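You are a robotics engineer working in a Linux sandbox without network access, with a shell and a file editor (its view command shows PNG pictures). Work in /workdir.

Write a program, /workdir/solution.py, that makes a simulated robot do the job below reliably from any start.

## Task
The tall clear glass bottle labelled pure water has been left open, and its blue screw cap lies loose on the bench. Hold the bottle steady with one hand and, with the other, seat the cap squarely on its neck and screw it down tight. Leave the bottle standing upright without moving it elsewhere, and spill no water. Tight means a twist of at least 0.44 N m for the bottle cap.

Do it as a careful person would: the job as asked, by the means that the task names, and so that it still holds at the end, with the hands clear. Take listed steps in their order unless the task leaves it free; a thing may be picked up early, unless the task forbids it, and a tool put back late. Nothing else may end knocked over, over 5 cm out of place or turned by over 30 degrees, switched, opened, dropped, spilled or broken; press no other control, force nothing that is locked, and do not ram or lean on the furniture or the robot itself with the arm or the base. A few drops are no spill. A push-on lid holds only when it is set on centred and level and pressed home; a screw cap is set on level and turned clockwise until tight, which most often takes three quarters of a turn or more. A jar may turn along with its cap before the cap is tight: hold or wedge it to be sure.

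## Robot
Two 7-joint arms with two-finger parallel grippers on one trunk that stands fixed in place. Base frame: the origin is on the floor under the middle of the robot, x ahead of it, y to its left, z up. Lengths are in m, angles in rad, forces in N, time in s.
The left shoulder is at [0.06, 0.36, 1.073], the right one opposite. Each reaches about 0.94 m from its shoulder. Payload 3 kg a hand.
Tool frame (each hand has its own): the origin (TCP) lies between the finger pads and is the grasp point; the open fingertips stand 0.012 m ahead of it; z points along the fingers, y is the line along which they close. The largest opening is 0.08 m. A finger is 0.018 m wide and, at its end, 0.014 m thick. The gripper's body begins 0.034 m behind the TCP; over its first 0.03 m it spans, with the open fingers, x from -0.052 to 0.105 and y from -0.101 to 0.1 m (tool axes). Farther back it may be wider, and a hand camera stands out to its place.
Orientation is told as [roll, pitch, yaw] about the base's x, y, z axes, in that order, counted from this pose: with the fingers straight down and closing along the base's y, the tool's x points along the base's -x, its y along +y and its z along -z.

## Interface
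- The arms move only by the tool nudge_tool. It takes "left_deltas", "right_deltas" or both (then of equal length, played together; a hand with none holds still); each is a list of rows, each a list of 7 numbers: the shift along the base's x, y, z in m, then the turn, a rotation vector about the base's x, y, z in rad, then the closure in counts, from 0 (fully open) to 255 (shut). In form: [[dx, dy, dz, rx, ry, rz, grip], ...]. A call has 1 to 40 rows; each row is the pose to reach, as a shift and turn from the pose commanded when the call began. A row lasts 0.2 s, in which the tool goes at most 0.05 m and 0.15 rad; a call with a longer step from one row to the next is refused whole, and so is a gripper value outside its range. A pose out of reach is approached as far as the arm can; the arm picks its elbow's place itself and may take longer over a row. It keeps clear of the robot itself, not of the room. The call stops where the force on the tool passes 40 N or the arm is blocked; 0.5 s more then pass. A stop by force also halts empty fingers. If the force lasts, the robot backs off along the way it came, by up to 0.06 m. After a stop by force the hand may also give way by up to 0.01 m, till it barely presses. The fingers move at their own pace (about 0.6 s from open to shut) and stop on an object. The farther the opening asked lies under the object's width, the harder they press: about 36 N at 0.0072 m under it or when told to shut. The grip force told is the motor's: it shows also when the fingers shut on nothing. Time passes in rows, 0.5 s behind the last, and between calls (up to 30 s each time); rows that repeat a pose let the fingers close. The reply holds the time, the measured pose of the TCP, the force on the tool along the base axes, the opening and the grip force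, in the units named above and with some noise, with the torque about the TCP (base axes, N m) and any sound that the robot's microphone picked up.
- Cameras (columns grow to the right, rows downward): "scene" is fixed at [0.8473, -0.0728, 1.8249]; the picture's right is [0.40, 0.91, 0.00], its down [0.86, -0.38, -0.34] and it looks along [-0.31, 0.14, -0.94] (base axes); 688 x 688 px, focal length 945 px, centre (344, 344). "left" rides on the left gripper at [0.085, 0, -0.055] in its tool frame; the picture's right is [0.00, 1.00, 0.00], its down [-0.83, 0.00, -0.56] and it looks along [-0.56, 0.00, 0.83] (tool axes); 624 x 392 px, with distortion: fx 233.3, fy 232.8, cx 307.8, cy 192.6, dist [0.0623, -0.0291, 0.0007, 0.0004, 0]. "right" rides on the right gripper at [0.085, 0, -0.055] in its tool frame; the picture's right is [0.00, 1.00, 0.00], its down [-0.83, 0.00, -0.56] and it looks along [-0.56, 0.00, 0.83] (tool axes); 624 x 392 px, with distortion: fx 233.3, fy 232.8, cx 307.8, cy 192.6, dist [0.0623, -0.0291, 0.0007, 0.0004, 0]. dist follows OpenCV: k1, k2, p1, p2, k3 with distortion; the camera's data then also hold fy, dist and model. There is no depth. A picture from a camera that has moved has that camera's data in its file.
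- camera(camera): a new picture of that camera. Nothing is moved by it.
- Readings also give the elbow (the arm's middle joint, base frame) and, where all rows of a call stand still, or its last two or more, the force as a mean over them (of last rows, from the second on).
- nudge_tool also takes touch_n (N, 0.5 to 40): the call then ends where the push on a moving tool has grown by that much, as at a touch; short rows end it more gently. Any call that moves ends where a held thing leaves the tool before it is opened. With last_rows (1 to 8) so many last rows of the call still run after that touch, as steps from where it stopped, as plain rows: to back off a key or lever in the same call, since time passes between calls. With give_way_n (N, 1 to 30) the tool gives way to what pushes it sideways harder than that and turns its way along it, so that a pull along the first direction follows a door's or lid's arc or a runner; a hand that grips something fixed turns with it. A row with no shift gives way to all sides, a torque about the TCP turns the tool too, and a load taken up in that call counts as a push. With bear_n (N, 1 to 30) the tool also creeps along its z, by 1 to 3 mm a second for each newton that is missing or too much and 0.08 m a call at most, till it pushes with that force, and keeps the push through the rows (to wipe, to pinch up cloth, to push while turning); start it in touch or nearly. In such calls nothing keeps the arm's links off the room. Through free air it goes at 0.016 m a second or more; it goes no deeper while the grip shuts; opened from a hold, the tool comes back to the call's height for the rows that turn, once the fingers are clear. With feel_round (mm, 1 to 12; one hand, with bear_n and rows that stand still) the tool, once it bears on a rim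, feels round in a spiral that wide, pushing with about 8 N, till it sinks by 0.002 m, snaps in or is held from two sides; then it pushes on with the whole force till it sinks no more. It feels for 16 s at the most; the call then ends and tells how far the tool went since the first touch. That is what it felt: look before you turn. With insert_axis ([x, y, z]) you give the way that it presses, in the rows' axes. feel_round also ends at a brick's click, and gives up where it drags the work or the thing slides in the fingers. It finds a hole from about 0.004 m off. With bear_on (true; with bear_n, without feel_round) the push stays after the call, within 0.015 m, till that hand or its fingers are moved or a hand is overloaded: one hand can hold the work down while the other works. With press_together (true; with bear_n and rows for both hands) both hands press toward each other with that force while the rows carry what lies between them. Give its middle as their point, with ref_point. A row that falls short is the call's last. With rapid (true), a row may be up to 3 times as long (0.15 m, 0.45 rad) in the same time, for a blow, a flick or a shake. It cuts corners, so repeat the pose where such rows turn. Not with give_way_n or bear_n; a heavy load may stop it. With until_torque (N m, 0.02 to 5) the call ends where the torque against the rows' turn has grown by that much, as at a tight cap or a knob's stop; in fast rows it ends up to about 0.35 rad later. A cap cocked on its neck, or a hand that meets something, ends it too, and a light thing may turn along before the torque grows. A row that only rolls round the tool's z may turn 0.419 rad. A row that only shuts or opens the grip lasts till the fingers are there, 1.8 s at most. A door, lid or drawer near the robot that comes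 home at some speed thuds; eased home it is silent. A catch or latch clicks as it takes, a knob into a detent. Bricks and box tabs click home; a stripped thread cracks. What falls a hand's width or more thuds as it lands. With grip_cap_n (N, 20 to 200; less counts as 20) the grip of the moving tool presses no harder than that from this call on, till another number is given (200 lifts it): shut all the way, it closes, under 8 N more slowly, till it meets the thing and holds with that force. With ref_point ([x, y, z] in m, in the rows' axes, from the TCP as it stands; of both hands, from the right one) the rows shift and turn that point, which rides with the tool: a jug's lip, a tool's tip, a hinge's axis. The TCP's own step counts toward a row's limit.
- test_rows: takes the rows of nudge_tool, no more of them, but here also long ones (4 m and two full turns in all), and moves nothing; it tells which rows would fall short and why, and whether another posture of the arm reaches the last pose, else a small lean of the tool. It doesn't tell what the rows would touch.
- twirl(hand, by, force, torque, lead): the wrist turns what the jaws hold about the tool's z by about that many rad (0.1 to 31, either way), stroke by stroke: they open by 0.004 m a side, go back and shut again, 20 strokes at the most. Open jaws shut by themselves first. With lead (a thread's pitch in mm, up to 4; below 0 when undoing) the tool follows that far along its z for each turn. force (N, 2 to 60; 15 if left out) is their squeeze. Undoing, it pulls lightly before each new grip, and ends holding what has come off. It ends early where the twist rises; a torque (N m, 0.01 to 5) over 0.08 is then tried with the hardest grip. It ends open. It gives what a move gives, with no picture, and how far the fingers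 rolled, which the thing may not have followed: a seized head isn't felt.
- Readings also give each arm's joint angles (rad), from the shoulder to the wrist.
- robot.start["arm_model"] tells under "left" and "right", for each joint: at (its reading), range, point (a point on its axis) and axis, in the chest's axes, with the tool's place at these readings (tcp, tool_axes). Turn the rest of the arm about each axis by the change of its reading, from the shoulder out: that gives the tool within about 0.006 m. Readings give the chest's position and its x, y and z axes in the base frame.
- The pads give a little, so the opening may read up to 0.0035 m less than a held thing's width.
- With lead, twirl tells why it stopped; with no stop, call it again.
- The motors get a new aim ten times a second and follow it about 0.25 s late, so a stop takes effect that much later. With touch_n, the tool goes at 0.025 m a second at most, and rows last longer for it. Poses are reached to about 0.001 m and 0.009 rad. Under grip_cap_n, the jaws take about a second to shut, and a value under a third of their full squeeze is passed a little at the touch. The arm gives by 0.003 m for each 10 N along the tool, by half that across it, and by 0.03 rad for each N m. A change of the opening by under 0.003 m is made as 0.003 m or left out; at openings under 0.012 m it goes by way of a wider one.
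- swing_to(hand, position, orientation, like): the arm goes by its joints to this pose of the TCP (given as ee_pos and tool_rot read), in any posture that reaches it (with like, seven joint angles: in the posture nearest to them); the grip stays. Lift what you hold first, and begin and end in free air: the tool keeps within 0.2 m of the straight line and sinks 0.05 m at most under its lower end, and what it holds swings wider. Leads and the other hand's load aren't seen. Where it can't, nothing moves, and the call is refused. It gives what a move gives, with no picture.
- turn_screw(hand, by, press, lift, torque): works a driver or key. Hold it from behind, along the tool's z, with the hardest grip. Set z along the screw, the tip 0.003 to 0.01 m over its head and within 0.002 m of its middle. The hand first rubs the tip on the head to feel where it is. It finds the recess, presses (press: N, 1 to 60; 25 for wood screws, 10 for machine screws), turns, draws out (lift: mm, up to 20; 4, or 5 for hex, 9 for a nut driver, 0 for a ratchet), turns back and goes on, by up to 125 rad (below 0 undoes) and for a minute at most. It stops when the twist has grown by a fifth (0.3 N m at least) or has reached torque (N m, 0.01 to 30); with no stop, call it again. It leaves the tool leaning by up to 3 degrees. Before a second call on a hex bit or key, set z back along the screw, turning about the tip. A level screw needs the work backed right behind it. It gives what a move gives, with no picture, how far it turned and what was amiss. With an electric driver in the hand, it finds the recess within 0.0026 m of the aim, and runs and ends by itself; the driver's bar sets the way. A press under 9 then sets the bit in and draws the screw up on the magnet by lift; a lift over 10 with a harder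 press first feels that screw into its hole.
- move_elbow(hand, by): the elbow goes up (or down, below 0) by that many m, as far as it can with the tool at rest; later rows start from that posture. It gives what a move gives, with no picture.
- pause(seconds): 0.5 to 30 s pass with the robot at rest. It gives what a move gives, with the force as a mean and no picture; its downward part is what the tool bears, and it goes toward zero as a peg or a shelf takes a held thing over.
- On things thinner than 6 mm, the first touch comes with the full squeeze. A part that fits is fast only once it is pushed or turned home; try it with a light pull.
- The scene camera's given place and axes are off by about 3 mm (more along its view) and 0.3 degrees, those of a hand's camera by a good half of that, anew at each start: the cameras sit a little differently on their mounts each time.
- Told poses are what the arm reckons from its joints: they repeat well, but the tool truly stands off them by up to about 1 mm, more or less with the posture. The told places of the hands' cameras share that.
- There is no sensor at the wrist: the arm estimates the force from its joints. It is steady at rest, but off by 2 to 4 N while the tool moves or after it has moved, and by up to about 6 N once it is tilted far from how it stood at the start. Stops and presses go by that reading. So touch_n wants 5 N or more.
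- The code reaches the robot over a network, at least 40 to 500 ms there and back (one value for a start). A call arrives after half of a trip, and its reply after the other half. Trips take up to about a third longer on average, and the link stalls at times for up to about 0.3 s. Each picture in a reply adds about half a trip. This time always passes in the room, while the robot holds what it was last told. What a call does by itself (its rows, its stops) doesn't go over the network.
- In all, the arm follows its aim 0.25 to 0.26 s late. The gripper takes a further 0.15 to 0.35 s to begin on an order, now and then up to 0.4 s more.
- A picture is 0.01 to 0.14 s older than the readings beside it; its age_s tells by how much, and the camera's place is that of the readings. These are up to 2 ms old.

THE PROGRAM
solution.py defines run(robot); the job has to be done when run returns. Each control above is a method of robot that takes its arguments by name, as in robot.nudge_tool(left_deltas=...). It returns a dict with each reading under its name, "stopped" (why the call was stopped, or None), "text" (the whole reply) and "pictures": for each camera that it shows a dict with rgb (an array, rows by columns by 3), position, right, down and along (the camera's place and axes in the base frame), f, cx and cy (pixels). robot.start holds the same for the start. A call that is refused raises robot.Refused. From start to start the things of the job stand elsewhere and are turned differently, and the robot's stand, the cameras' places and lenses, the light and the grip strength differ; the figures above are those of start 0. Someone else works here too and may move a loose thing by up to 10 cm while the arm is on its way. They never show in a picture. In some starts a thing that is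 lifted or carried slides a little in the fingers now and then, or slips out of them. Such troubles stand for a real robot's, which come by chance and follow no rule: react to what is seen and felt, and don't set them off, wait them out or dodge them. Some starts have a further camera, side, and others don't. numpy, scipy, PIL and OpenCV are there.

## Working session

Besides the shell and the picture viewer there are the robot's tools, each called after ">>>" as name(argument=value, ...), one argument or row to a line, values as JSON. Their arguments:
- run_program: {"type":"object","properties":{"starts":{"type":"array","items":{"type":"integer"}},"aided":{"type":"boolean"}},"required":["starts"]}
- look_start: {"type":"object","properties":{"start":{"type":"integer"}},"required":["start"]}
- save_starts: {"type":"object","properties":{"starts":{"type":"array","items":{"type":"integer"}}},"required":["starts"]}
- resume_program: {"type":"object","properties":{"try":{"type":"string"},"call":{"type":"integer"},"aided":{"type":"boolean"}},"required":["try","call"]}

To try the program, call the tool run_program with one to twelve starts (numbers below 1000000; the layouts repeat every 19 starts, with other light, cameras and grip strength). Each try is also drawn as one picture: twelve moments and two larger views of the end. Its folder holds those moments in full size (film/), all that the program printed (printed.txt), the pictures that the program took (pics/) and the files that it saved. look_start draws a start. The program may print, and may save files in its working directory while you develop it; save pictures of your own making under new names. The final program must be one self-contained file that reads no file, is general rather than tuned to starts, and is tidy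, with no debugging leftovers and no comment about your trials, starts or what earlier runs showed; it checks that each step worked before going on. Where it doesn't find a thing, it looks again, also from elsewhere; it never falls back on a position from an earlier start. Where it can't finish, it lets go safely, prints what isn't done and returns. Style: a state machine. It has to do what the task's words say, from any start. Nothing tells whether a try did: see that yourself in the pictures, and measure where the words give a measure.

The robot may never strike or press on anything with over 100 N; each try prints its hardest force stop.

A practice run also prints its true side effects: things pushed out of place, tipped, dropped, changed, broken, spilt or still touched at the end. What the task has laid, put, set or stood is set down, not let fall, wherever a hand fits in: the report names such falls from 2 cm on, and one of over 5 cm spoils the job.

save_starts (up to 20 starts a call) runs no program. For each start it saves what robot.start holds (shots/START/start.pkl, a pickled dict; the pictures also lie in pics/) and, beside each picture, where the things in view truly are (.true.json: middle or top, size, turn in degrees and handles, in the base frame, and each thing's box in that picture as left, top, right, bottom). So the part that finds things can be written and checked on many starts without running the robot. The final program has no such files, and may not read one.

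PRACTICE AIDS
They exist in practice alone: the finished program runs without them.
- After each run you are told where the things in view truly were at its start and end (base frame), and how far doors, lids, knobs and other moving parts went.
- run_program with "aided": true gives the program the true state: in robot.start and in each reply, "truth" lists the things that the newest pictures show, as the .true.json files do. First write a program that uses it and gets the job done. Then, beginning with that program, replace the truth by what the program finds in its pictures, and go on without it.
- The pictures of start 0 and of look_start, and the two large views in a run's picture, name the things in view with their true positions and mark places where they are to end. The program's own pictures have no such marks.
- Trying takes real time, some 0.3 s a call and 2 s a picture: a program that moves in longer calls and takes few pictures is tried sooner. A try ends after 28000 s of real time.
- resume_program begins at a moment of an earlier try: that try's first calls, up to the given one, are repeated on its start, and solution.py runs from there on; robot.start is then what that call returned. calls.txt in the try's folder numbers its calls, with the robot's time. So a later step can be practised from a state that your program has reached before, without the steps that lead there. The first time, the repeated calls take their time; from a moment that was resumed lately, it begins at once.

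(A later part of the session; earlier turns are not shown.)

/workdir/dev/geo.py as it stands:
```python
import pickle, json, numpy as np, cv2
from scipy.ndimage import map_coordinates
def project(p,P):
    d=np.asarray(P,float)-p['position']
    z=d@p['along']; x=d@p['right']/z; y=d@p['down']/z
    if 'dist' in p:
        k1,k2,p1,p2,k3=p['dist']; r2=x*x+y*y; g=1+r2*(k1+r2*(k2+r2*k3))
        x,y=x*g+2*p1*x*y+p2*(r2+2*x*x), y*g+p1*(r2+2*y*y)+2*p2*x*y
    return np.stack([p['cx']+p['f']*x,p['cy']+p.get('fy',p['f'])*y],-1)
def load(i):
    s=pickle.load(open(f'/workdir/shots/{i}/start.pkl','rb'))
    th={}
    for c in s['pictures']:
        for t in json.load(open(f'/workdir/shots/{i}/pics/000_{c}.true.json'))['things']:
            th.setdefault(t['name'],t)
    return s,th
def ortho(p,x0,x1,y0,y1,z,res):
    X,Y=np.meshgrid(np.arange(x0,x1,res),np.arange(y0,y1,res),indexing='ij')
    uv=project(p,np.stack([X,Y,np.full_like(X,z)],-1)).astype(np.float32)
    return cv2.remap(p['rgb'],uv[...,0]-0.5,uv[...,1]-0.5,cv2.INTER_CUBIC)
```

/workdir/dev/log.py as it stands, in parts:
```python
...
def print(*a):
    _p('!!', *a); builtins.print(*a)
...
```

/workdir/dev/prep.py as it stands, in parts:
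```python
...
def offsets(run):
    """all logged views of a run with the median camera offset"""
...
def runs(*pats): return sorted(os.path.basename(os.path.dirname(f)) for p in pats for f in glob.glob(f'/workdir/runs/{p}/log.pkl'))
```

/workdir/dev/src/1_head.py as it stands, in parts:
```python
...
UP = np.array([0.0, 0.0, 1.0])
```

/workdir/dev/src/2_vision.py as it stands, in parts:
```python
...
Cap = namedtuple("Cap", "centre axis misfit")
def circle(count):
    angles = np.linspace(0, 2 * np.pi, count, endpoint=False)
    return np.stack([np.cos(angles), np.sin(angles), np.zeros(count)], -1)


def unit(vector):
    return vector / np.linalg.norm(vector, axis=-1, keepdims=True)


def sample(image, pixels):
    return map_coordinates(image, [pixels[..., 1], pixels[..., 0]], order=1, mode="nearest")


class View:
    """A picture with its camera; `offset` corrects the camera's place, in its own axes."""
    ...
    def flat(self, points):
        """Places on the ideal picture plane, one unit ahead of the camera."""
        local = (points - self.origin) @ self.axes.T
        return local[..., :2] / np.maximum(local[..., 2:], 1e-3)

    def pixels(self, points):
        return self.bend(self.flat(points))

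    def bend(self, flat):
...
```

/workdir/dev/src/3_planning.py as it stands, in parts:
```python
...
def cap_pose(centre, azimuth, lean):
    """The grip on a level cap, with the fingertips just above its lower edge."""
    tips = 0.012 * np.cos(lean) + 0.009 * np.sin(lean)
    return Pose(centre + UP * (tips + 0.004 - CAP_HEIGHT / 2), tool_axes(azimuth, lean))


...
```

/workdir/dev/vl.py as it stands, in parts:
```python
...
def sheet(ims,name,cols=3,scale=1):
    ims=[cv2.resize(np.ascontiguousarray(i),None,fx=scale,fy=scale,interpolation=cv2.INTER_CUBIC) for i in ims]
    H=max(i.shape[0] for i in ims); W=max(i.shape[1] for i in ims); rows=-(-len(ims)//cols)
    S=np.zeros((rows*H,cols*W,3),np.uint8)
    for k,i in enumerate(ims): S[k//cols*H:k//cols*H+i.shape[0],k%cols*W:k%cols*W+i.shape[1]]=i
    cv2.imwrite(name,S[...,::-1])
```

```bash
cd /workdir; cat dev/src/3_planning.py dev/src/4_hand.py
```

```text
# ---------------------------------------------------------------------------- planning

DOWNWARD = np.diag([-1.0, 1.0, -1.0])
HOLD_Z = BENCH_Z + 0.065            # height of the holding hand's TCP
TRANSIT_Z = RIM_Z + 0.055           # height of the TCP at which the cap passes over the bottle
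HOVER_Z = RIM_Z + CAP_HEIGHT / 2 + 0.008
HOLD_BACK, SWING_Z = 0.10, RIM_Z + 0.16
PEEK = 0.045                        # height above the grip for the last look at the cap
LEANS = np.arange(0, 0.55, 0.045)
STRETCH = 0.705                     # from shoulder to wrist, with a little to spare

# Balls (x, y, z, radius) that cover a gripper, in tool axes: palm, fingers, box, camera, flange.
HAND_BALLS = np.array(
    [[0, y, z, 0.028] for y in np.linspace(-0.075, 0.075, 6) for z in (-0.060, -0.088)]
    + [[0, side * y, z, r] for side in (-1, 1) for y, z, r in ((0.040, 0.002, 0.011), (0.046, -0.018, 0.013))]
    + [[-0.036, 0, -0.062, 0.023], [0.050, 0, -0.070, 0.016], [0.093, 0, -0.067, 0.021]]
    + [[0, 0, z, 0.048] for z in (-0.125, -0.165, -0.207)])

Pose = namedtuple("Pose", "position axes")
Stroke = namedtuple("Stroke", "lean first last")
Plan = namedtuple("Plan", "cost capper holder hold_azimuth hold_first pick_azimuth first_stroke next_stroke")


def at(place, height):
    return np.array([place[0], place[1], height])


def level_distance(one, other):
    return np.linalg.norm(one[:2] - other[:2])


def turn_between(first, second):
    return Rotation.from_matrix(second.axes @ first.axes.T).as_rotvec()


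def between(first, second, shares):
    turn = turn_between(first, second)
    return [Pose(first.position + share * (second.position - first.position),
                 Rotation.from_rotvec(share * turn).as_matrix() @ first.axes) for share in shares]


def shifted(pose, shift):
    return Pose(pose.position + shift, pose.axes)


def tool_axes(azimuth, lean):
    """A tool with level jaws that points down, leaning by `lean` toward `azimuth`."""
    return Rotation.from_euler("yz", [-lean, azimuth]).as_matrix() @ DOWNWARD


def cap_pose(centre, azimuth, lean):
    """The grip on a level cap, with the fingertips just above its lower edge."""
    tips = 0.012 * np.cos(lean) + 0.009 * np.sin(lean)
    return Pose(centre + UP * (tips + 0.004 - CAP_HEIGHT / 2), tool_axes(azimuth, lean))


def drawn_back(pose):
    """The pose moved back along the tool, up to the height for carrying."""
    along = pose.axes[:, 2]
    return shifted(pose, along * max(TRANSIT_Z - pose.position[2], 0.03) / along[2])


def hold_pose(bottle, azimuth, back=0.0, height=HOLD_Z):
    """The grip on the bottle's side, camera up, with the palm just short of the glass."""
    axes = tool_axes(azimuth, np.pi / 2) * [-1, -1, 1]
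    return Pose(at(bottle, height) - (0.010 + back) * axes[:, 2], axes)


def bottle_balls(bottle):
    return np.array([[*at(bottle, z), BODY_RADIUS] for z in np.arange(BENCH_Z + 0.01, SHOULDER_Z, 0.014)]
                    + [[*at(bottle, RIM_Z - 0.013), NECK_RADIUS + 0.004]])


def gap(balls, others):
    distances = np.linalg.norm(balls[:, None, :3] - others[:, :3], axis=-1)
    return (distances - balls[:, 3:] - others[:, 3]).min()


class Arm:
    """The reach and the bulk of one arm."""

    def __init__(self, name, readings):
        self.name = name
        self.inward = -1 if name == "left" else 1
        self.shoulder = (np.array(readings["chest position"])
                         + np.array(readings["arm_model"][name]["point"][0]) @ np.array(readings["chest axes"]))

    def bearing(self, place):
        return np.arctan2(place[1] - self.shoulder[1], place[0] - self.shoulder[0])

    def wrist(self, pose):
        along = pose.axes[:, 2]
        flange = pose.position - 0.207 * along
        back = self.shoulder - flange
        return flange + 0.088 * unit(back - (back @ along) * along)

    def stretch(self, pose):
        return np.linalg.norm(self.wrist(pose) - self.shoulder)

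    def balls(self, pose):
        wrist = self.wrist(pose)
        forearm = wrist + np.outer(np.arange(0, 0.3, 0.05), unit(self.shoulder - wrist))
        centres = np.vstack([pose.position + HAND_BALLS[:, :3] @ pose.axes.T, forearm])
        return np.column_stack([centres, np.append(HAND_BALLS[:, 3], np.full(len(forearm), 0.06))])

    def over(self, place, azimuth, lean, height=TRANSIT_Z):
        """A pose above a place, leaning further if the reach calls for it."""
        for more in np.arange(0, 0.5, 0.03):
            pose = Pose(at(place, height), tool_axes(azimuth, lean + more))
            if self.stretch(pose) < STRETCH:
                break
        return pose

    def passes(self, waypoints, obstacles, margin):
        poses = [pose for leg in zip(waypoints, waypoints[1:]) for pose in between(*leg, np.linspace(0, 1, 6))]
        return all(gap(self.balls(pose), obstacles) > margin for pose in poses)

    def hold_azimuth(self, bottle):
        """From where to take the bottle: a little from the arm's own side, to leave room for the other."""
        azimuths = [self.bearing(bottle) + self.inward * aside for aside in (0.45, 0.4, 0.35, 0.3)]
        for limit in (STRETCH, STRETCH + 0.015):
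            within = [azimuth for azimuth in azimuths if self.stretch(hold_pose(bottle, azimuth)) < limit]
            for azimuth in within:
                if azimuth == azimuths[-1] or (limit == STRETCH and abs(azimuth) < 0.95):
                    return azimuth
        return None

    def stroke(self, bottle, lean, holder_balls):
        """The widest clockwise sweep round the neck that is in reach and clear of the holding hand."""
        best, first = Stroke(lean, 0.0, 0.0), None
        for azimuth in self.bearing(bottle) + np.linspace(1.1, -1.1, 23):
            if (self.stretch(cap_pose(at(bottle, HOVER_Z), azimuth, lean)) > STRETCH
                    or gap(self.balls(cap_pose(at(bottle, SEATED_Z - PITCH), azimuth, lean)), holder_balls) < 0.004):
                first = None
                continue
            first = azimuth if first is None else first
            if first - azimuth > best.first - best.last:
                best = Stroke(lean, first, azimuth)
        return best

    def bench_grip(self, centre, lean, bottle):
        """The azimuth from which to take or leave a cap, and its cost, or None."""
        options, obstacles = [], bottle_balls(bottle)
        for aside in np.linspace(-1.6, 1.6, 33):
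            azimuth = self.bearing(centre) + aside
            pose = cap_pose(centre, azimuth, lean)
            if self.stretch(shifted(pose, PEEK * UP)) < STRETCH:
                balls = self.balls(pose)
                low = balls[balls[:, 2] - balls[:, 3] < BENCH_Z + 0.1]
                overhang = max((low[:, 0] + low[:, 3]).max() - centre[0] - 0.04, 0)
                crowding = max(0.03 - gap(balls, obstacles), 0)
                options.append((0.1 * abs(aside) + 2 * overhang + 5 * crowding, azimuth, pose))
        for cost, azimuth, pose in sorted(options, key=lambda option: option[0]):
            if self.passes([drawn_back(pose), shifted(pose, PEEK * UP), pose], obstacles, 0.008):
                return azimuth, cost
        return None


def plans_for(capper, holder, bottle, cap, hold_azimuth):
    """The ways to do the job with these roles. The cap is picked and seated with one and the same lean."""
    holder_balls = holder.balls(hold_pose(bottle, hold_azimuth))
    strokes = [capper.stroke(bottle, lean, holder_balls) for lean in LEANS]
    next_stroke = max(strokes, key=lambda stroke: min(stroke.first - stroke.last, 1.3) - stroke.lean)
    for stroke in strokes:
        if stroke.first - stroke.last < 0.35:
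            continue
        if cap[2] > RIM_Z - CAP_HEIGHT:
            yield Plan(stroke.lean, capper, holder, hold_azimuth, True, stroke.first, stroke, next_stroke)
            continue
        grip = capper.bench_grip(cap, stroke.lean, bottle)
        if grip is None:
            continue
        azimuth, cost = grip
        pose = cap_pose(cap, azimuth, stroke.lean)
        carry = [pose, drawn_back(pose), capper.over(bottle, stroke.first, stroke.lean)]
        approach = [hold_pose(bottle, hold_azimuth, HOLD_BACK), hold_pose(bottle, hold_azimuth)]
        hold_first = (capper.passes(carry, holder_balls, 0.02)
                      and holder.passes(approach, np.array([[*cap, CAP_RADIUS + 0.003]]), 0.01))
        cost += stroke.lean + 0.15 * (not hold_first) + 0.1 * max(1 - (stroke.first - stroke.last), 0)
        yield Plan(cost, capper, holder, hold_azimuth, hold_first, azimuth, stroke, next_stroke)


def best_plan(arms, bottle, cap):
    plans = []
    for capper, holder in (arms, arms[::-1]):
        hold_azimuth = holder.hold_azimuth(bottle)
        if hold_azimuth is not None:
            plans += plans_for(capper, holder, bottle, cap, hold_azimuth)
    return min(plans, key=lambda plan: plan.cost, default=None)


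# ---------------------------------------------------------------------------- moving

OPEN, ROUND_CAP, LOOSE, SHUT = 0, 30, 58, 255
ROW_SHIFT, ROW_TURN = 0.04, 0.13


class Setback(Exception):
    """A step did not work out."""


class Hand(Arm):
    """One arm with its gripper and camera. `aim` is the pose last commanded."""

    def __init__(self, robot, name, readings):
        super().__init__(name, readings)
        self.robot, self.readings = robot, readings
        self.aim = self.pose
        self.rest = Pose(self.shoulder + [0.42, 0, 0.17], DOWNWARD)
        self.rest_joints = self.reading("joint angles")
        self.closure = OPEN
        self.offsets = []

    def reading(self, key):
        return self.readings[f"{self.name}_{key}"]

    @property
    def pose(self):
        return Pose(np.array(self.reading("ee_pos")),
                    Rotation.from_euler("xyz", self.reading("tool_rot")).as_matrix() @ DOWNWARD)

    @property
    def twist(self):
        return self.reading("moment")[2]

    def grips(self, radius):
        return self.closure == SHUT and abs(self.reading("grip_width") - 2 * radius) < 0.005

    def call(self, control, **arguments):
        try:
            reply = getattr(self.robot, control)(**arguments)
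        except self.robot.Refused as refusal:
            raise Setback(f"the {self.name} arm refused: {refusal}") from None
        self.readings.update(reply)
        return reply

    def view_of(self, picture):
        offset = camera_offset(picture, *self.pose, self.reading("grip_width"))
        if offset is not None:
            self.offsets.append(offset)
        return View(picture, np.median(self.offsets, axis=0) if self.offsets else np.zeros(3))

    def look(self):
        return self.view_of(self.call("camera", camera=self.name)["pictures"][self.name])

    def follow(self, poses, **options):
        """Pass through the poses, one a row. Tells why the hand stopped early, if it did."""
        for first in range(0, len(poses), 40):
            part = poses[first:first + 40]
            rows = [[*(pose.position - self.aim.position).tolist(), *turn_between(self.aim, pose).tolist(),
                     self.closure] for pose in part]
            stopped = self.call("nudge_tool", **{f"{self.name}_deltas": rows}, **options)["stopped"]
            astray = np.linalg.norm(self.pose.position - part[-1].position) > 0.004
            self.aim = self.pose if stopped or astray else part[-1]
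            if stopped:
                return stopped
        return None

    def line_to(self, goal, shift=ROW_SHIFT, turn=ROW_TURN):
        """Rows that ease off toward the goal and end at rest."""
        work = max(np.linalg.norm(goal.position - self.aim.position) / shift,
                   np.linalg.norm(turn_between(self.aim, goal)) / turn)
        times = np.linspace(0, 1, int(1.5 * work) + 3)[1:]
        return between(self.aim, goal, 3 * times ** 2 - 2 * times ** 3)

    def move(self, *waypoints, shift=ROW_SHIFT):
        for goal in waypoints:
            stopped = self.follow(self.line_to(goal, shift))
            if stopped:
                raise Setback(f"the {self.name} hand was stopped: {stopped}")
        if np.linalg.norm(self.pose.position - waypoints[-1].position) > 0.012:
            raise Setback(f"the {self.name} hand fell short of its goal")

    def settle(self, goal):
        """Move to a goal in free air and take out what error is left."""
        self.move(goal, shift=0.025)
        if np.linalg.norm(self.pose.position - goal.position) > 0.0005:
            self.aim = Pose(self.pose.position, self.aim.axes)
            self.move(goal)

    def feel(self, goal, force=6.0):
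        """Creep toward a goal until something is touched; a touch counts once it is felt twice."""
        touch = None
        for _ in range(5):
            count = int(np.linalg.norm(goal.position - self.aim.position) / 0.003) + 1
            if not self.follow(between(self.aim, goal, np.arange(1, count + 1) / count), touch_n=force):
                return False
            if touch is not None and np.linalg.norm(self.pose.position - touch) < 0.0015:
                break
            touch = self.pose.position
        return True

    def set_jaws(self, closure):
        self.closure = closure
        self.follow([self.aim])

    def swing(self, goal, joints):
        orientation = Rotation.from_matrix(goal.axes @ DOWNWARD).as_euler("xyz")
        stopped = self.call("swing_to", hand=self.name, position=goal.position.tolist(),
                            orientation=orientation.tolist(), like=list(joints))["stopped"]
        self.aim = self.pose
        if stopped:
            raise Setback(f"the {self.name} arm was stopped: {stopped}")

    def wrist_up_joints(self, place):
        """A posture that keeps the wrist above a level hand, and so off the bench."""
        return [float(self.inward * self.bearing(place)) - 0.6, 0.85, 0.5, 1.7, 2.5, 0.75, 0.0]
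```

```bash
cd /workdir; cat dev/src/5_job.py; cat dev/log.py dev/mk.sh 2>/dev/null; cat mk.sh 2>/dev/null; cat dev/t6.py dev/t7.py dev/prep.py dev/vl.py dev/sl.sh
```

```text
# ---------------------------------------------------------------------------- the job

TIGHT, FIRM, FIRST_TWIST = 0.72, 0.52, 0.25     # N m: the twist aimed at, and the one from which to go gently
MOST_SETBACKS = 8
LOOKOUTS = ((0.58, 0.14, 1.24), (0.66, 0.30, 1.18), (0.60, 0.00, 1.16))


class State(Enum):
    SURVEY, PLAN, RELAY, HOLD, PICK, SEAT, SCREW, RELEASE, VERIFY, RECOVER, GIVE_UP, DONE = range(12)


class Job:
    def __init__(self, robot):
        self.robot = robot
        readings = dict(robot.start)
        self.hands = [Hand(robot, name, readings) for name in ("left", "right")]
        self.pictures = robot.start["pictures"]
        self.bottle = self.cap = self.plan = None
        self.in_hand = None             # the cap's middle in the capper's tool axes
        self.cap_on_neck = False

    def run(self):
        state, setbacks = State.SURVEY, 0
        while state is not State.DONE:
            try:
                state = getattr(self, "do_" + state.name.lower())()
            except Setback as setback:
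                print(f"{state.name}: {setback}")
                setbacks += 1
                if state is State.GIVE_UP:
                    break
                state = State.RECOVER if setbacks < MOST_SETBACKS else State.GIVE_UP

    # -- looking

    def all_views(self):
        hands = {hand.name: hand for hand in self.hands}
        pictures, self.pictures = self.pictures, dict.fromkeys(self.pictures)
        views = {}
        for name, picture in pictures.items():
            picture = picture or self.hands[0].call("camera", camera=name)["pictures"][name]
            views[name] = hands[name].view_of(picture) if name in hands else View(picture)
        return views

    def find_bottle(self, views):
        place, score = search_water(views.values(), SEARCH_AREA)
        fits = [fit_water(views[hand.name], place) for hand in self.hands]
        centre, seen = max(fits, key=lambda fit: fit[1])
        if score < 1.1:
            return None
        return centre if seen > 0.7 else place

    def find_cap(self, views):
        for height in (BENCH_Z + CAP_HEIGHT / 2, SEATED_Z):
            caps = [cap for view in views.values() for cap in caps_at(view, height)
                    if cap.misfit < 0.02 and in_area(cap.centre)
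                    and (height < SEATED_Z or level_distance(cap.centre, self.bottle) < 0.02)]
            if caps:
                return min(caps, key=lambda cap: cap.misfit).centre
        return None

    def sight_bottle(self, hand, radius):
        """Where a hand's camera sees the bottle, near its last known place."""
        view = hand.look()
        x, y = self.bottle[:2]
        place, _ = search_water([view], (x - radius, x + radius, y - radius, y + radius))
        centre, seen = fit_water(view, place)
        return centre if seen > 0.6 else None

    def sight_cap(self, hand):
        caps = [cap for cap in caps_at(hand.look(), self.cap[2])
                if cap.misfit < 0.02 and level_distance(cap.centre, self.cap) < 0.15]
        return caps[0].centre if caps else None

    def sight_held_cap(self, view):
        hand = self.plan.capper
        if not hand.grips(CAP_RADIUS):
            raise Setback("the cap has slipped out of the fingers")

    def held_cap_centre(self):
        pose = self.plan.capper.pose
        return pose.position + pose.axes @ self.in_hand

    # -- states

    def do_survey(self):
        lookouts = [(hand, np.array(place) * [1, -hand.inward, 1]) for place in LOOKOUTS for hand in self.hands]
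        for hand, place in [(None, None)] + lookouts:
            if hand:
                hand.move(hand.over(place, hand.bearing(place), 0, place[2]))
            views = self.all_views()
            if hand:
                hand.move(hand.rest)
            self.bottle = self.find_bottle(views)
            self.cap = None if self.bottle is None else self.find_cap(views)
            if self.cap is not None:
                return State.PLAN
        raise Setback("the bottle is not to be seen" if self.bottle is None else "the cap is not to be seen")

    def do_plan(self):
        self.plan = best_plan(self.hands, self.bottle, self.cap)
        if self.plan is None:
            return State.RELAY
        idle = self.plan.capper if self.plan.hold_first else self.plan.holder
        idle.move(idle.rest)
        return State.HOLD if self.plan.hold_first else State.PICK

    def do_relay(self):
        raise Setback("no way")

    def do_hold(self):
        hand, azimuth = self.plan.holder, self.plan.hold_azimuth
        hand.set_jaws(OPEN)
        hand.swing(hold_pose(self.bottle, azimuth, HOLD_BACK, SWING_Z), hand.wrist_up_joints(self.bottle))
        for back, height, slack in ((HOLD_BACK, RIM_Z + 0.06, 0.02), (0.06, HOLD_Z + 0.07, 0.01), (0.04, HOLD_Z, 0.005)):
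            hand.move(hold_pose(self.bottle, azimuth, back, height))
            seen = self.sight_bottle(hand, 0.025)
            if seen is None and height == HOLD_Z:
                continue
            if seen is None or level_distance(seen, self.bottle) > slack:
                raise Setback("the bottle isn't where it was")
            self.bottle = seen
        if hand.feel(hold_pose(self.bottle, azimuth)):
            raise Setback("the holding hand met something")
        hand.set_jaws(SHUT)
        seen = self.sight_bottle(hand, 0.01)
        if seen is None or not hand.grips(BODY_RADIUS):
            raise Setback("the bottle isn't in the grip")
        position, axes = hand.pose
        self.bottle = seen - ((seen - position) @ axes[:, 1]) * axes[:, 1]
        return State.SEAT if self.plan.capper.closure == SHUT else State.PICK

    def take_cap(self, hand, azimuth, lean):
        hand.set_jaws(ROUND_CAP)
        for above, slack in ((None, 0.015), (PEEK, 0.008), (0.0, 0.008)):
            grip = cap_pose(self.cap, azimuth, lean)
            if above is None:
                hand.move(drawn_back(grip))
            elif above:
                hand.move(shifted(grip, above * UP))
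            elif hand.feel(grip, 8):
                raise Setback("the hand met something on its way to the cap")
            seen = self.sight_cap(hand)
            if above != 0 and (seen is None or level_distance(seen, self.cap) > slack):
                raise Setback("the cap isn't where it was")
            if above != 0:
                self.cap = seen
        hand.set_jaws(SHUT)
        hand.look()
        if not hand.grips(CAP_RADIUS):
            raise Setback("the fingers missed the cap")
        self.in_hand = (self.cap - hand.pose.position) @ hand.pose.axes * [1, 0, 1]

    def do_pick(self):
        plan = self.plan
        hand, stroke = plan.capper, plan.first_stroke
        self.take_cap(hand, plan.pick_azimuth, stroke.lean)
        hand.move(shifted(hand.aim, PEEK * UP), drawn_back(hand.aim))
        if plan.holder.closure == SHUT:
            return State.SEAT
        hand.move(hand.over(self.bottle - [0, 0.08 * hand.inward, 0], stroke.first, stroke.lean))
        return State.HOLD

    def do_seat(self):
        hand, stroke = self.plan.capper, self.plan.first_stroke
        axes = tool_axes(stroke.first, stroke.lean)

        def carrying(place, height):
            return Pose(at(place, height) - axes @ self.in_hand, axes)

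        hand.move(hand.over(self.bottle, stroke.first, stroke.lean))
        for aside in np.vstack([np.zeros(3), 0.003 * circle(4)]):
            neck = self.bottle + aside
            hand.move(carrying(neck, HOVER_Z))
            view = hand.look()
            self.sight_held_cap(view)
            fit_water(view, self.bottle)
            touched = hand.feel(carrying(neck, SEATED_Z - 0.008))
            self.sight_held_cap(hand.look())
            if touched and self.held_cap_centre()[2] < SEATED_Z + 0.005:
                self.cap_on_neck = True
                return State.SCREW
        raise Setback("the cap doesn't go onto the neck")

    def turn_cap(self, angle, **options):
        """Turn the held cap clockwise about its axis and follow the thread. Tells how far the hand turned."""
        hand, before = self.plan.capper, self.plan.capper.pose
        position, axes = hand.aim
        centre = position + axes @ self.in_hand
        poses = []
        for part in np.linspace(0, angle, int(abs(angle) / 0.08) + 2)[1:]:
            turn = Rotation.from_rotvec(-part * UP).as_matrix()
            poses.append(Pose(centre + turn @ (position - centre) - UP * PITCH * part / (2 * np.pi), turn @ axes))
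        stopped = hand.follow(poses, **options)
        if not hand.grips(CAP_RADIUS):
            raise Setback("the cap has slipped out of the fingers")
        return -turn_between(before, hand.pose)[2], stopped

    def regrip(self, stroke, azimuth, lean):
        hand = self.plan.capper
        centre = self.held_cap_centre()
        hand.set_jaws(LOOSE)
        count = int((abs(stroke.first - azimuth) + abs(stroke.lean - lean)) / 0.1) + 2
        hand.follow([cap_pose(centre, *way) for way in np.linspace((azimuth, lean), (stroke.first, stroke.lean), count)])
        hand.set_jaws(SHUT)
        self.in_hand = (centre - hand.pose.position) @ hand.pose.axes * [1, 0, 1]

    def do_screw(self):
        plan = self.plan
        capper, holder, stroke = plan.capper, plan.holder, plan.first_stroke
        unloaded = [capper.twist - holder.twist]
        azimuth, turned, twist = stroke.first, 0.0, 0.0
        gentle_until, firm_since = 0.0, None
        while turned < 5 * np.pi:
            room = azimuth - stroke.last
            if room < 0.05:
                self.regrip(plan.next_stroke, azimuth, stroke.lean)
                unloaded.append(capper.twist - holder.twist)
                stroke = plan.next_stroke
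                azimuth = stroke.first
                continue
            if turned < gentle_until:
                step, stopped = self.turn_cap(np.clip((TIGHT + 0.2 - twist) / 14, 0.02, 0.06))
            else:
                step, stopped = self.turn_cap(room, until_torque=0.35)
            azimuth, turned = azimuth - step, turned + step
            twist = (capper.twist - holder.twist - np.mean(unloaded)) / 2
            if stopped or twist > FIRST_TWIST:
                gentle_until = turned + 0.3
            if twist > FIRM and firm_since is None:
                firm_since = turned
            if twist > TIGHT or (twist > FIRM and turned > firm_since + 0.35):
                self.cap = self.held_cap_centre()
                return State.RELEASE
        raise Setback("the cap doesn't get tight")

    def let_go(self):
        capper, holder = self.plan.capper, self.plan.holder
        capper.set_jaws(ROUND_CAP)
        capper.move(shifted(capper.aim, 0.035 * UP))
        holder.set_jaws(OPEN)
        azimuth = self.plan.hold_azimuth
        holder.move(shifted(holder.aim, -0.04 * holder.aim.axes[:, 2]), shift=0.012)
        holder.move(hold_pose(self.bottle, azimuth, HOLD_BACK, HOLD_Z + 0.05))

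    def do_release(self):
        self.let_go()
        return State.VERIFY

    def do_verify(self):
        for hand in self.hands:
            hand.look()
        self.plan.capper.move(shifted(self.plan.capper.aim, [-0.05, -0.08 * self.plan.capper.inward, 0.06]))
        return State.DONE

    def do_recover(self):
        return State.DONE

    def do_give_up(self):
        return State.DONE


def run(robot):
    Job(robot).run()


# ======== development logging (not part of the final file)
import pickle, warnings, json
warnings.simplefilter("ignore")
np.set_printoptions(precision=4, suppress=True, linewidth=220)
_LOG = []
import builtins
_F = open('log.txt', 'w')
def _p(*a):
    builtins.print(*[str(x).replace(', ', ',') for x in a], file=_F, flush=True)
def print(*a):
    _p('!!', *a); builtins.print(*a)
_call = Hand.call
def _truth(r):
    return {t['name']: t for t in r.get('truth') or [] if t['name'] in ('bottle cap', 'pure water bottle')}
def _logged(self, control, **a):
    r = _call(self, control, **a)
    T = _truth(r); rd = self.readings
    tt = ' '.join(f"{k[-3:]}{t['centre']}y{t['yaw']:.0f}t{t['tilt']}" for k, t in T.items())
    if control == 'camera':
        _p('   cam', a['camera'], tt)
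        _LOG.append(dict(cam=a['camera'], truth=T, read={k: v for k, v in rd.items() if k.startswith(('left_', 'right_'))}, state=_STATE[0], pic={k: v for k, v in r['pictures'][a['camera']].items() if k != 'rgb'}, png=cv2.imencode('.png', np.asarray(r['pictures'][a['camera']]['rgb']))[1]))
    else:
        h = self.name; o = 'left' if h == 'right' else 'right'
        extra = [l.replace('; the commanded pose is now the measured one','').replace('the force on the tool changed by as much as was asked; the commanded pose now lies on the row\'s line, as far along as the tool got','touch')[:170] for l in r['text'].split('\n') if not l.startswith(('left_', 'right_', 'chest', 't:', 'left joints', 'right joints'))]
        opt = {k: v for k, v in a.items() if k in ('touch_n', 'until_torque', 'bear_n')}
        _p(f"   {rd['t']:6.1f} {h[0]} {control[:5]}{len(a.get(h + '_deltas', []))} {opt or ''} p{rd[h + '_ee_pos']} r{rd[h + '_tool_rot']} F{rd[h + '_wrist_force']} Mz {rd[h + '_moment'][2]}/{rd[o + '_moment'][2]} w{rd[h + '_grip_width']} {tt} {extra or ''}" + (f" q{rd[h + '_joint angles']}" if control == 'swing_to' or rd[h + '_grip_force'] > 20 and len(a.get(h + '_deltas', [])) == 1 else ''))
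    return r
Hand.call = _logged
_STATE = ['']
def _wrap(name):
    f = getattr(Job, name)
    def g(self, *a):
        if name.startswith('do_'):
            _STATE[0] = name; _p('==', name)
        r = f(self, *a)
        if name == 'do_plan' and self.plan:
            p = self.plan; d = np.degrees
            _p('   plan', self.bottle, self.cap, 'capper', p.capper.name, 'hold az %.0f' % d(p.hold_azimuth), p.hold_first, 'pick %.0f' % d(p.pick_azimuth), d(np.array(p.first_stroke)).round(), d(np.array(p.next_stroke)).round())
        if not name.startswith('do_'): _p('     ', name, r, self.in_hand if name == 'sight_held_cap' else '')
        return r
    setattr(Job, name, g)
for _n in list(vars(Job)):
    if _n.startswith(('do_', 'sight_', 'find_')): _wrap(_n)
_fw = fit_water
def fit_water(*a):
    r = _fw(*a); _p('      water', r[0], round(r[1], 2)); return r
def run(robot):
    _p('truth', {k: t['centre'] for k, t in _truth(robot.start).items()})
    try:
        Job(robot).run()
    finally:
        pickle.dump(_LOG, open('log.pkl', 'wb'))
#!/bin/bash
cd /workdir/dev
if [ "$1" = final ]; then cat src/[1-5]_*.py > ../solution.py; else cat src/[1-5]_*.py log.py "$@" > ../solution.py; fi
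python -m py_compile ../solution.py && rm -rf ../__pycache__
exec(open('prep.py').read())
def rims(centre,axis,P):
    side=unit(np.cross(axis,[0.31,0.83,0.46])); ring=circle(72)[:,:2]@[side,np.cross(axis,side)]
    return centre+np.concatenate([r*ring+h*axis for r,h in P])
def edge_points(view,pts,width):
    hull=cv2.convexHull(view.flat(pts).astype(np.float32))[:,0].astype(float); hull=np.vstack([hull,hull[:1]])
    run=np.append(0,np.cumsum(np.linalg.norm(np.diff(hull,axis=0),axis=1))); s=np.linspace(0,run[-1],96,endpoint=False)
    P=np.stack([np.interp(s,run,hull[:,i]) for i in(0,1)],-1)
    N=unit((np.roll(P,-1,0)-np.roll(P,1,0))[:,::-1]*[1,-1])
    off=np.arange(-width,width+0.01,0.25)/view.focal[0]
    prof=sample(view.blueness,view.bend(P[:,None]+N[:,None]*off[:,None])); prof=(np.roll(prof,1,0)+2*prof+np.roll(prof,-1,0))/4
    drop=-np.gradient(cv2.GaussianBlur(prof,(0,1),2),axis=1)*4; k=drop.argmax(1)
    return P+N*off[k][:,None],N,drop.max(1),off[k]*view.focal[0]
if __name__=='__main__':
  P0=[(0.0262,-0.0125),(0.0262,0.0112),(0.025,0.0125)]
  D=[];ims=[]
  for run in runs('010*','012*'):
    for e in offsets(run):
      if e['cam'] not in('left','right') or 'bottle cap' not in e['truth'] or e['state']!='do_pick' or e['w']<0.06: continue
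      c=at(e['truth']['bottle cap']['centre'],0.8725); v=View(e['pic'],e['off'])
      E,N,S,o=edge_points(v,rims(c,UP,P0),4); D.append((v,c,E,N,S))
      if np.linalg.norm(c-v.origin)<0.12:
        im=cv2.resize(e['pic']['rgb'],None,fx=3,fy=3,interpolation=cv2.INTER_CUBIC)
        for p in v.bend(E): cv2.circle(im,tuple(((p+0.5)*3).astype(int)),1,(255,255,0),-1)
        for p in v.pixels(rims(c,UP,P0)): cv2.circle(im,tuple(((p+0.5)*3).astype(int)),0,(255,0,0),-1)
        ims.append(im[600:1080,660:1200])
  sheet(ims[:9],'a.png',3)
  def res(u):
    P=[(u[0],-0.0125),(u[1],u[2]-u[3]),(u[1]-u[3],u[2])]
    return np.concatenate([((v.flat(rims(c+[*u[4+2*i:6+2*i],0],UP,P))@N.T).max(0)-(E*N).sum(1))*v.focal[0] for i,(v,c,E,N,S) in enumerate(D)])
  r=least_squares(res,[0.0262,0.0262,0.0125,0.0013]+[0]*(2*len(D)),loss='cauchy',f_scale=0.5,x_scale=0.001)
  print(r.x[:4]*1e3,np.median(np.abs(r.fun))); print((r.x[4:].reshape(-1,3,2)*1e3).round(1).reshape(-1,6))
__name__='x'; exec(open('t6.py').read())
P0=[(0.0262,-0.0125),(0.0262,0.0112),(0.025,0.0125)]
D=[]; R=runs('010*','012*')
for k,run in enumerate(R):
    for e in offsets(run):
      if e['cam'] not in('left','right') or 'bottle cap' not in e['truth'] or e['state']!='do_pick': continue
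      c=at(e['truth']['bottle cap']['centre'],0.8725); v=View(e['pic'],e['off'])
      E,N,S,o=edge_points(v,rims(c,UP,P0),4); D.append((v,c,E,N,S,k))
def res(u):
    P=[(u[0],u[4]),(u[1],u[2]-u[3]),(u[1]-u[3],u[2])]; O=u[5:].reshape(-1,3)
    return np.concatenate([((v.flat(rims(c+O[k],UP,P))@N.T).max(0)-(E*N).sum(1))*v.focal[0] for v,c,E,N,S,k in D]+[O.ravel()*500,O.mean(0)*1e5])
r=least_squares(res,[0.0262,0.0262,0.0125,0.0013,-0.0125]+[0]*(3*len(R)),loss='soft_l1',f_scale=0.5,x_scale=0.001)
print(r.x[:5]*1e3,np.median(np.abs(r.fun))); print((r.x[5:].reshape(-1,3)*1e3).round(1).tolist())
exec(open('vl.py').read())
import os,sys
from geo import load
def offsets(run):
    """all logged views of a run with the median camera offset"""
    f=f'/workdir/runs/{run}/off.pkl'; L=logs(run)
    if not os.path.exists(f):
        O={'left':[],'right':[]}
        for e in L:
            if e['cam'] in O:
                o=camera_offset(e['pic'],*e['pose'],e['w'])
                if o is not None: O[e['cam']].append(o)
        pickle.dump({h:np.median(O[h],0) if O[h] else np.zeros(3) for h in O},open(f,'wb'))
    O=pickle.load(open(f,'rb'))
    for e in L: e['off']=O.get(e['cam'],np.zeros(3)); e['run']=run
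    return L
def runs(*pats): return sorted(os.path.basename(os.path.dirname(f)) for p in pats for f in glob.glob(f'/workdir/runs/{p}/log.pkl'))
import pickle,glob
exec(''.join(open(f'/workdir/dev/src/{f}.py').read() for f in('1_head','2_vision','3_planning')))
np.set_printoptions(precision=4,suppress=True,linewidth=220)
def logs(run):
    L=pickle.load(open(f'/workdir/runs/{run}/log.pkl','rb'))
    for e in L:
        e['pic']['rgb']=cv2.imdecode(e['png'],1)
        h=e['cam']
        if h in('left','right'):
            e['pose']=Pose(np.array(e['read'][h+'_ee_pos']),Rotation.from_euler('xyz',e['read'][h+'_tool_rot']).as_matrix()@DOWNWARD); e['w']=e['read'][h+'_grip_width']
    return L
def sheet(ims,name,cols=3,scale=1):
    ims=[cv2.resize(np.ascontiguousarray(i),None,fx=scale,fy=scale,interpolation=cv2.INTER_CUBIC) for i in ims]
    H=max(i.shape[0] for i in ims); W=max(i.shape[1] for i in ims); rows=-(-len(ims)//cols)
    S=np.zeros((rows*H,cols*W,3),np.uint8)
    for k,i in enumerate(ims): S[k//cols*H:k//cols*H+i.shape[0],k%cols*W:k%cols*W+i.shape[1]]=i
    cv2.imwrite(name,S[...,::-1])
#!/bin/bash
# short log: sl.sh RUN [from-pattern]
sed -n "/${2:-truth}/,\$p" /workdir/runs/$1/log.txt | grep -v "^   cam \|sight_bottle\|sight_held_cap None" | sed -e 's/ q\[.*//' -e "s/{'until_torque': 0.35}/UT/; s/{'touch_n': [0-9.]*}/TN/; s/ (right hand)//; s/ (left hand)//; s/the torque grew by the amount asked/torque/; s/stopped in row/st/; s/nudge/n/; s/  */ /g" | cut -c1-${W:-215}
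```

```bash
cd /workdir/dev; cat > t8.py <<'EOF'
exec(open('prep.py').read())
CAP_PROFILE=((0.0269,-0.0115),(0.0265,0.0122),(0.0256,0.0131))
def cap_rims(centre, axis):
    side = unit(np.cross(axis, [0.31, 0.83, 0.46]))
    ring = circle(72)[:, :2] @ [side, np.cross(axis, side)]
    return centre + np.concatenate([radius * ring + height * axis for radius, height in CAP_PROFILE])
def blue_edge(view, points, width):
    hull = cv2.convexHull(view.flat(points).astype(np.float32))[:, 0].astype(float)
    hull = np.vstack([hull, hull[:1]])
    run = np.append(0, np.cumsum(np.linalg.norm(np.diff(hull, axis=0), axis=1)))
    stations = np.linspace(0, run[-1], 96, endpoint=False)
    outline = np.stack([np.interp(stations, run, hull[:, i]) for i in (0, 1)], -1)
    normals = unit((np.roll(outline, -1, 0) - np.roll(outline, 1, 0))[:, ::-1] * [1, -1])
    steps = np.arange(-width, width + 0.01, 0.25) / view.focal[0]
    tone = sample(view.blueness, view.bend(outline[:, None] + normals[:, None] * steps[:, None]))
    tone = (np.roll(tone, 1, 0) + 2 * tone + np.roll(tone, -1, 0)) / 4
    drop = -4*np.gradient(cv2.GaussianBlur(tone, (0, 1), 2), axis=1)
    peak = drop.argmax(1)
    clear = (peak > 0) & (peak < len(steps) - 1) & (drop.max(1) > 1.5)
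    return (outline + normals * steps[peak, None])[clear], normals[clear]
def refine_cap(view, pose_of, count, widths=(10,5,3)):
    unknowns=np.zeros(count)
    for width in widths:
        edge, normals = blue_edge(view, cap_rims(*pose_of(unknowns)), width)
        if len(edge) < 20:
            return Cap(*pose_of(unknowns), 0.0),unknowns
        def misses(trial):
            return ((view.flat(cap_rims(*pose_of(trial))) @ normals.T).max(0) - (edge * normals).sum(1)) * view.focal[0]
        best = least_squares(misses, unknowns, loss="cauchy", f_scale=0.7, x_scale=0.001)
        unknowns = best.x
    return Cap(*pose_of(unknowns), np.sum(np.abs(best.fun) < 1) / 96),unknowns
if __name__=='__main__':
  ims=[]
  for run in runs('010*','011*','012*'):
    for e in offsets(run):
      if e['cam'] not in('left','right') or 'bottle cap' not in e['truth'] or e['state'] not in('do_pick','do_seat') or abs(e['w']-0.052)>0.004: continue
      t=e['truth']['bottle cap']; v=View(e['pic'],e['off']); p,A=e['pose']
      first=cap_pose(np.zeros(3),0,np.arccos(-A[2,2])).position[2]
      c0=p-UP*first
      def pose_of(u): return c0+A@u[:3], Rotation.from_rotvec(A[:,1]*u[3]*40).apply(UP)
      cap,u=refine_cap(v,pose_of,4)
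      c3,u3=refine_cap(v,lambda u:(c0+A@u,UP),3)
      H=np.array([np.cross(A[:,1],UP),A[:,1],UP])
      tc=np.array(t['centre'])
      print(run,e['state'][3:],'true rel',(H@(tc-c0)*1e3).round(1),t['tilt'],'| 4dof',(H@(cap.centre-c0)*1e3).round(1),'%.1f'%np.degrees(u[3]*40),'%.2f'%cap.misfit,'| 3dof',(H@(c3.centre-c0)*1e3).round(1),'%.2f'%c3.misfit)
      im=cv2.resize(e['pic']['rgb'],None,fx=2,fy=2,interpolation=cv2.INTER_CUBIC)
      for q in v.pixels(cap_rims(cap.centre,cap.axis)): cv2.circle(im,tuple(((q+0.5)*2).astype(int)),0,(255,255,0),-1)
      ims.append(im[300:700,400:840])
  sheet(ims[-12:],'a.png',4)
EOF
python t8.py
```

```text
010_start0 seat true rel [-0.4 -0.2  0.6] 0 | 4dof [-0.2  0.1  0.3] 0.1 0.98 | 3dof [-0.2  0.1  0.2] 0.98
010_start1 seat true rel [-0.   0.1 -0.2] 0 | 4dof [-0.1  0.4  1. ] 0.9 0.91 | 3dof [0.2 0.4 0.7] 0.85
010_start1 seat true rel [ 0.2  0.6 -0.3] 0 | 4dof [0.3 0.2 0.8] 0.6 0.94 | 3dof [0.5 0.2 0.7] 0.88
010_start3 seat true rel [-0.2  0.1  0.2] 0 | 4dof [-0.8  0.1  1.1] -0.0 0.93 | 3dof [-0.8  0.1  1.1] 0.94
010_start3 seat true rel [-0.5 -0.4  1. ] 0 | 4dof [-0.7  0.1  1.2] 0.2 1.00 | 3dof [-0.6  0.1  1.2] 0.99
010_start3 seat true rel [-0.2 -0.9  0.3] 1 | 4dof [-0.7 -0.2  0.8] 0.3 0.95 | 3dof [-0.5 -0.1  0.8] 0.94
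010_start3 seat true rel [-0.4 -0.8  0.2] 0 | 4dof [-0.5  0.2  0.9] -0.1 1.00 | 3dof [-0.6  0.1  0.9] 1.00
012_start13 pick true rel [0.7 0.9 0.4] 0 | 4dof [ 0.2 -0.  -1.2] 2.2 0.93 | 3dof [ 2.4 -0.4 -1.3] 0.75
012_start13 seat true rel [ 1.3  0.3 -0.2] 0 | 4dof [ 0.5  0.3 -1.1] 2.0 0.99 | 3dof [ 1.7  0.3 -0.9] 0.65
012_start13 seat true rel [ 1.3  0.8 -0.1] 0 | 4dof [ 0.4  0.3 -1.3] 2.0 1.00 | 3dof [ 1.7  0.3 -1.2] 0.58
012_start15 pick true rel [ 1.  -0.   0.5] 0 | 4dof [-0.1  0.1  0.6] -0.1 0.97 | 3dof [-0.2  0.1  0.7] 0.96
012_start2 pick true rel [0.8 0.4 0.8] 0 | 4dof [-0.2  0.1  0.5] 0.3 0.96 | 3dof [-0.1  0.1  0.4] 0.96
012_start2 seat true rel [ 0.1  0.3 -0.3] 0 | 4dof [-0.3  1.2  0.3] 0.5 0.96 | 3dof [-0.1  1.3  0.1] 0.94
012_start2 seat true rel [ 0.6 -0.3  0.1] 0 | 4dof [0.  1.  0.4] 0.3 0.97 | 3dof [0.1 1.  0.3] 0.97
012_start28 pick true rel [-0.4  0.   0.2] 0 | 4dof [-0.9 -0.3  0. ] 0.1 1.00 | 3dof [-0.9 -0.3  0. ] 1.00
012_start28 seat true rel [-0.5 -0.4  0.4] 0 | 4dof [-1.1 -0.2  0.5] -0.1 0.96 | 3dof [-1.1 -0.2  0.5] 0.98
012_start28 seat true rel [-0.2  0.3 -0.2] 0 | 4dof [-1.   0.3  0.3] 0.1 0.96 | 3dof [-0.9  0.2  0.2] 0.96
012_start4 pick true rel [-0.5  0.4  0.4] 0 | 4dof [-0.9 -0.1  0.3] 0.0 1.00 | 3dof [-0.9 -0.1  0.3] 1.00
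012_start4 seat true rel [-0.1  0.2  0.2] 0 | 4dof [-1.1  0.1  0.5] -0.1 1.00 | 3dof [-1.2  0.1  0.5] 1.00
012_start4 seat true rel [-0.8  0.3 -0.2] 0 | 4dof [-1.3  0.1 -0.1] 0.3 1.00 | 3dof [-1.1  0.1 -0.1] 1.00
012_start6 pick true rel [-1.6 -0.2  0.4] 0 | 4dof [-2.1  0.7  1.1] 0.1 0.97 | 3dof [-2.1  0.7  1.1] 0.97
012_start6 seat true rel [-1.9 -0.4 -0.5] 0 | 4dof [-2.4 -0.2  1.1] 0.5 0.84 | 3dof [-1.9 -0.1  0.9] 0.82
012_start6 seat true rel [-1.4 -0.7 -0.7] 0 | 4dof [-1.9 -0.5  0.6] 0.8 0.89 | 3dof [-1.4 -0.5  0.5] 0.83
```

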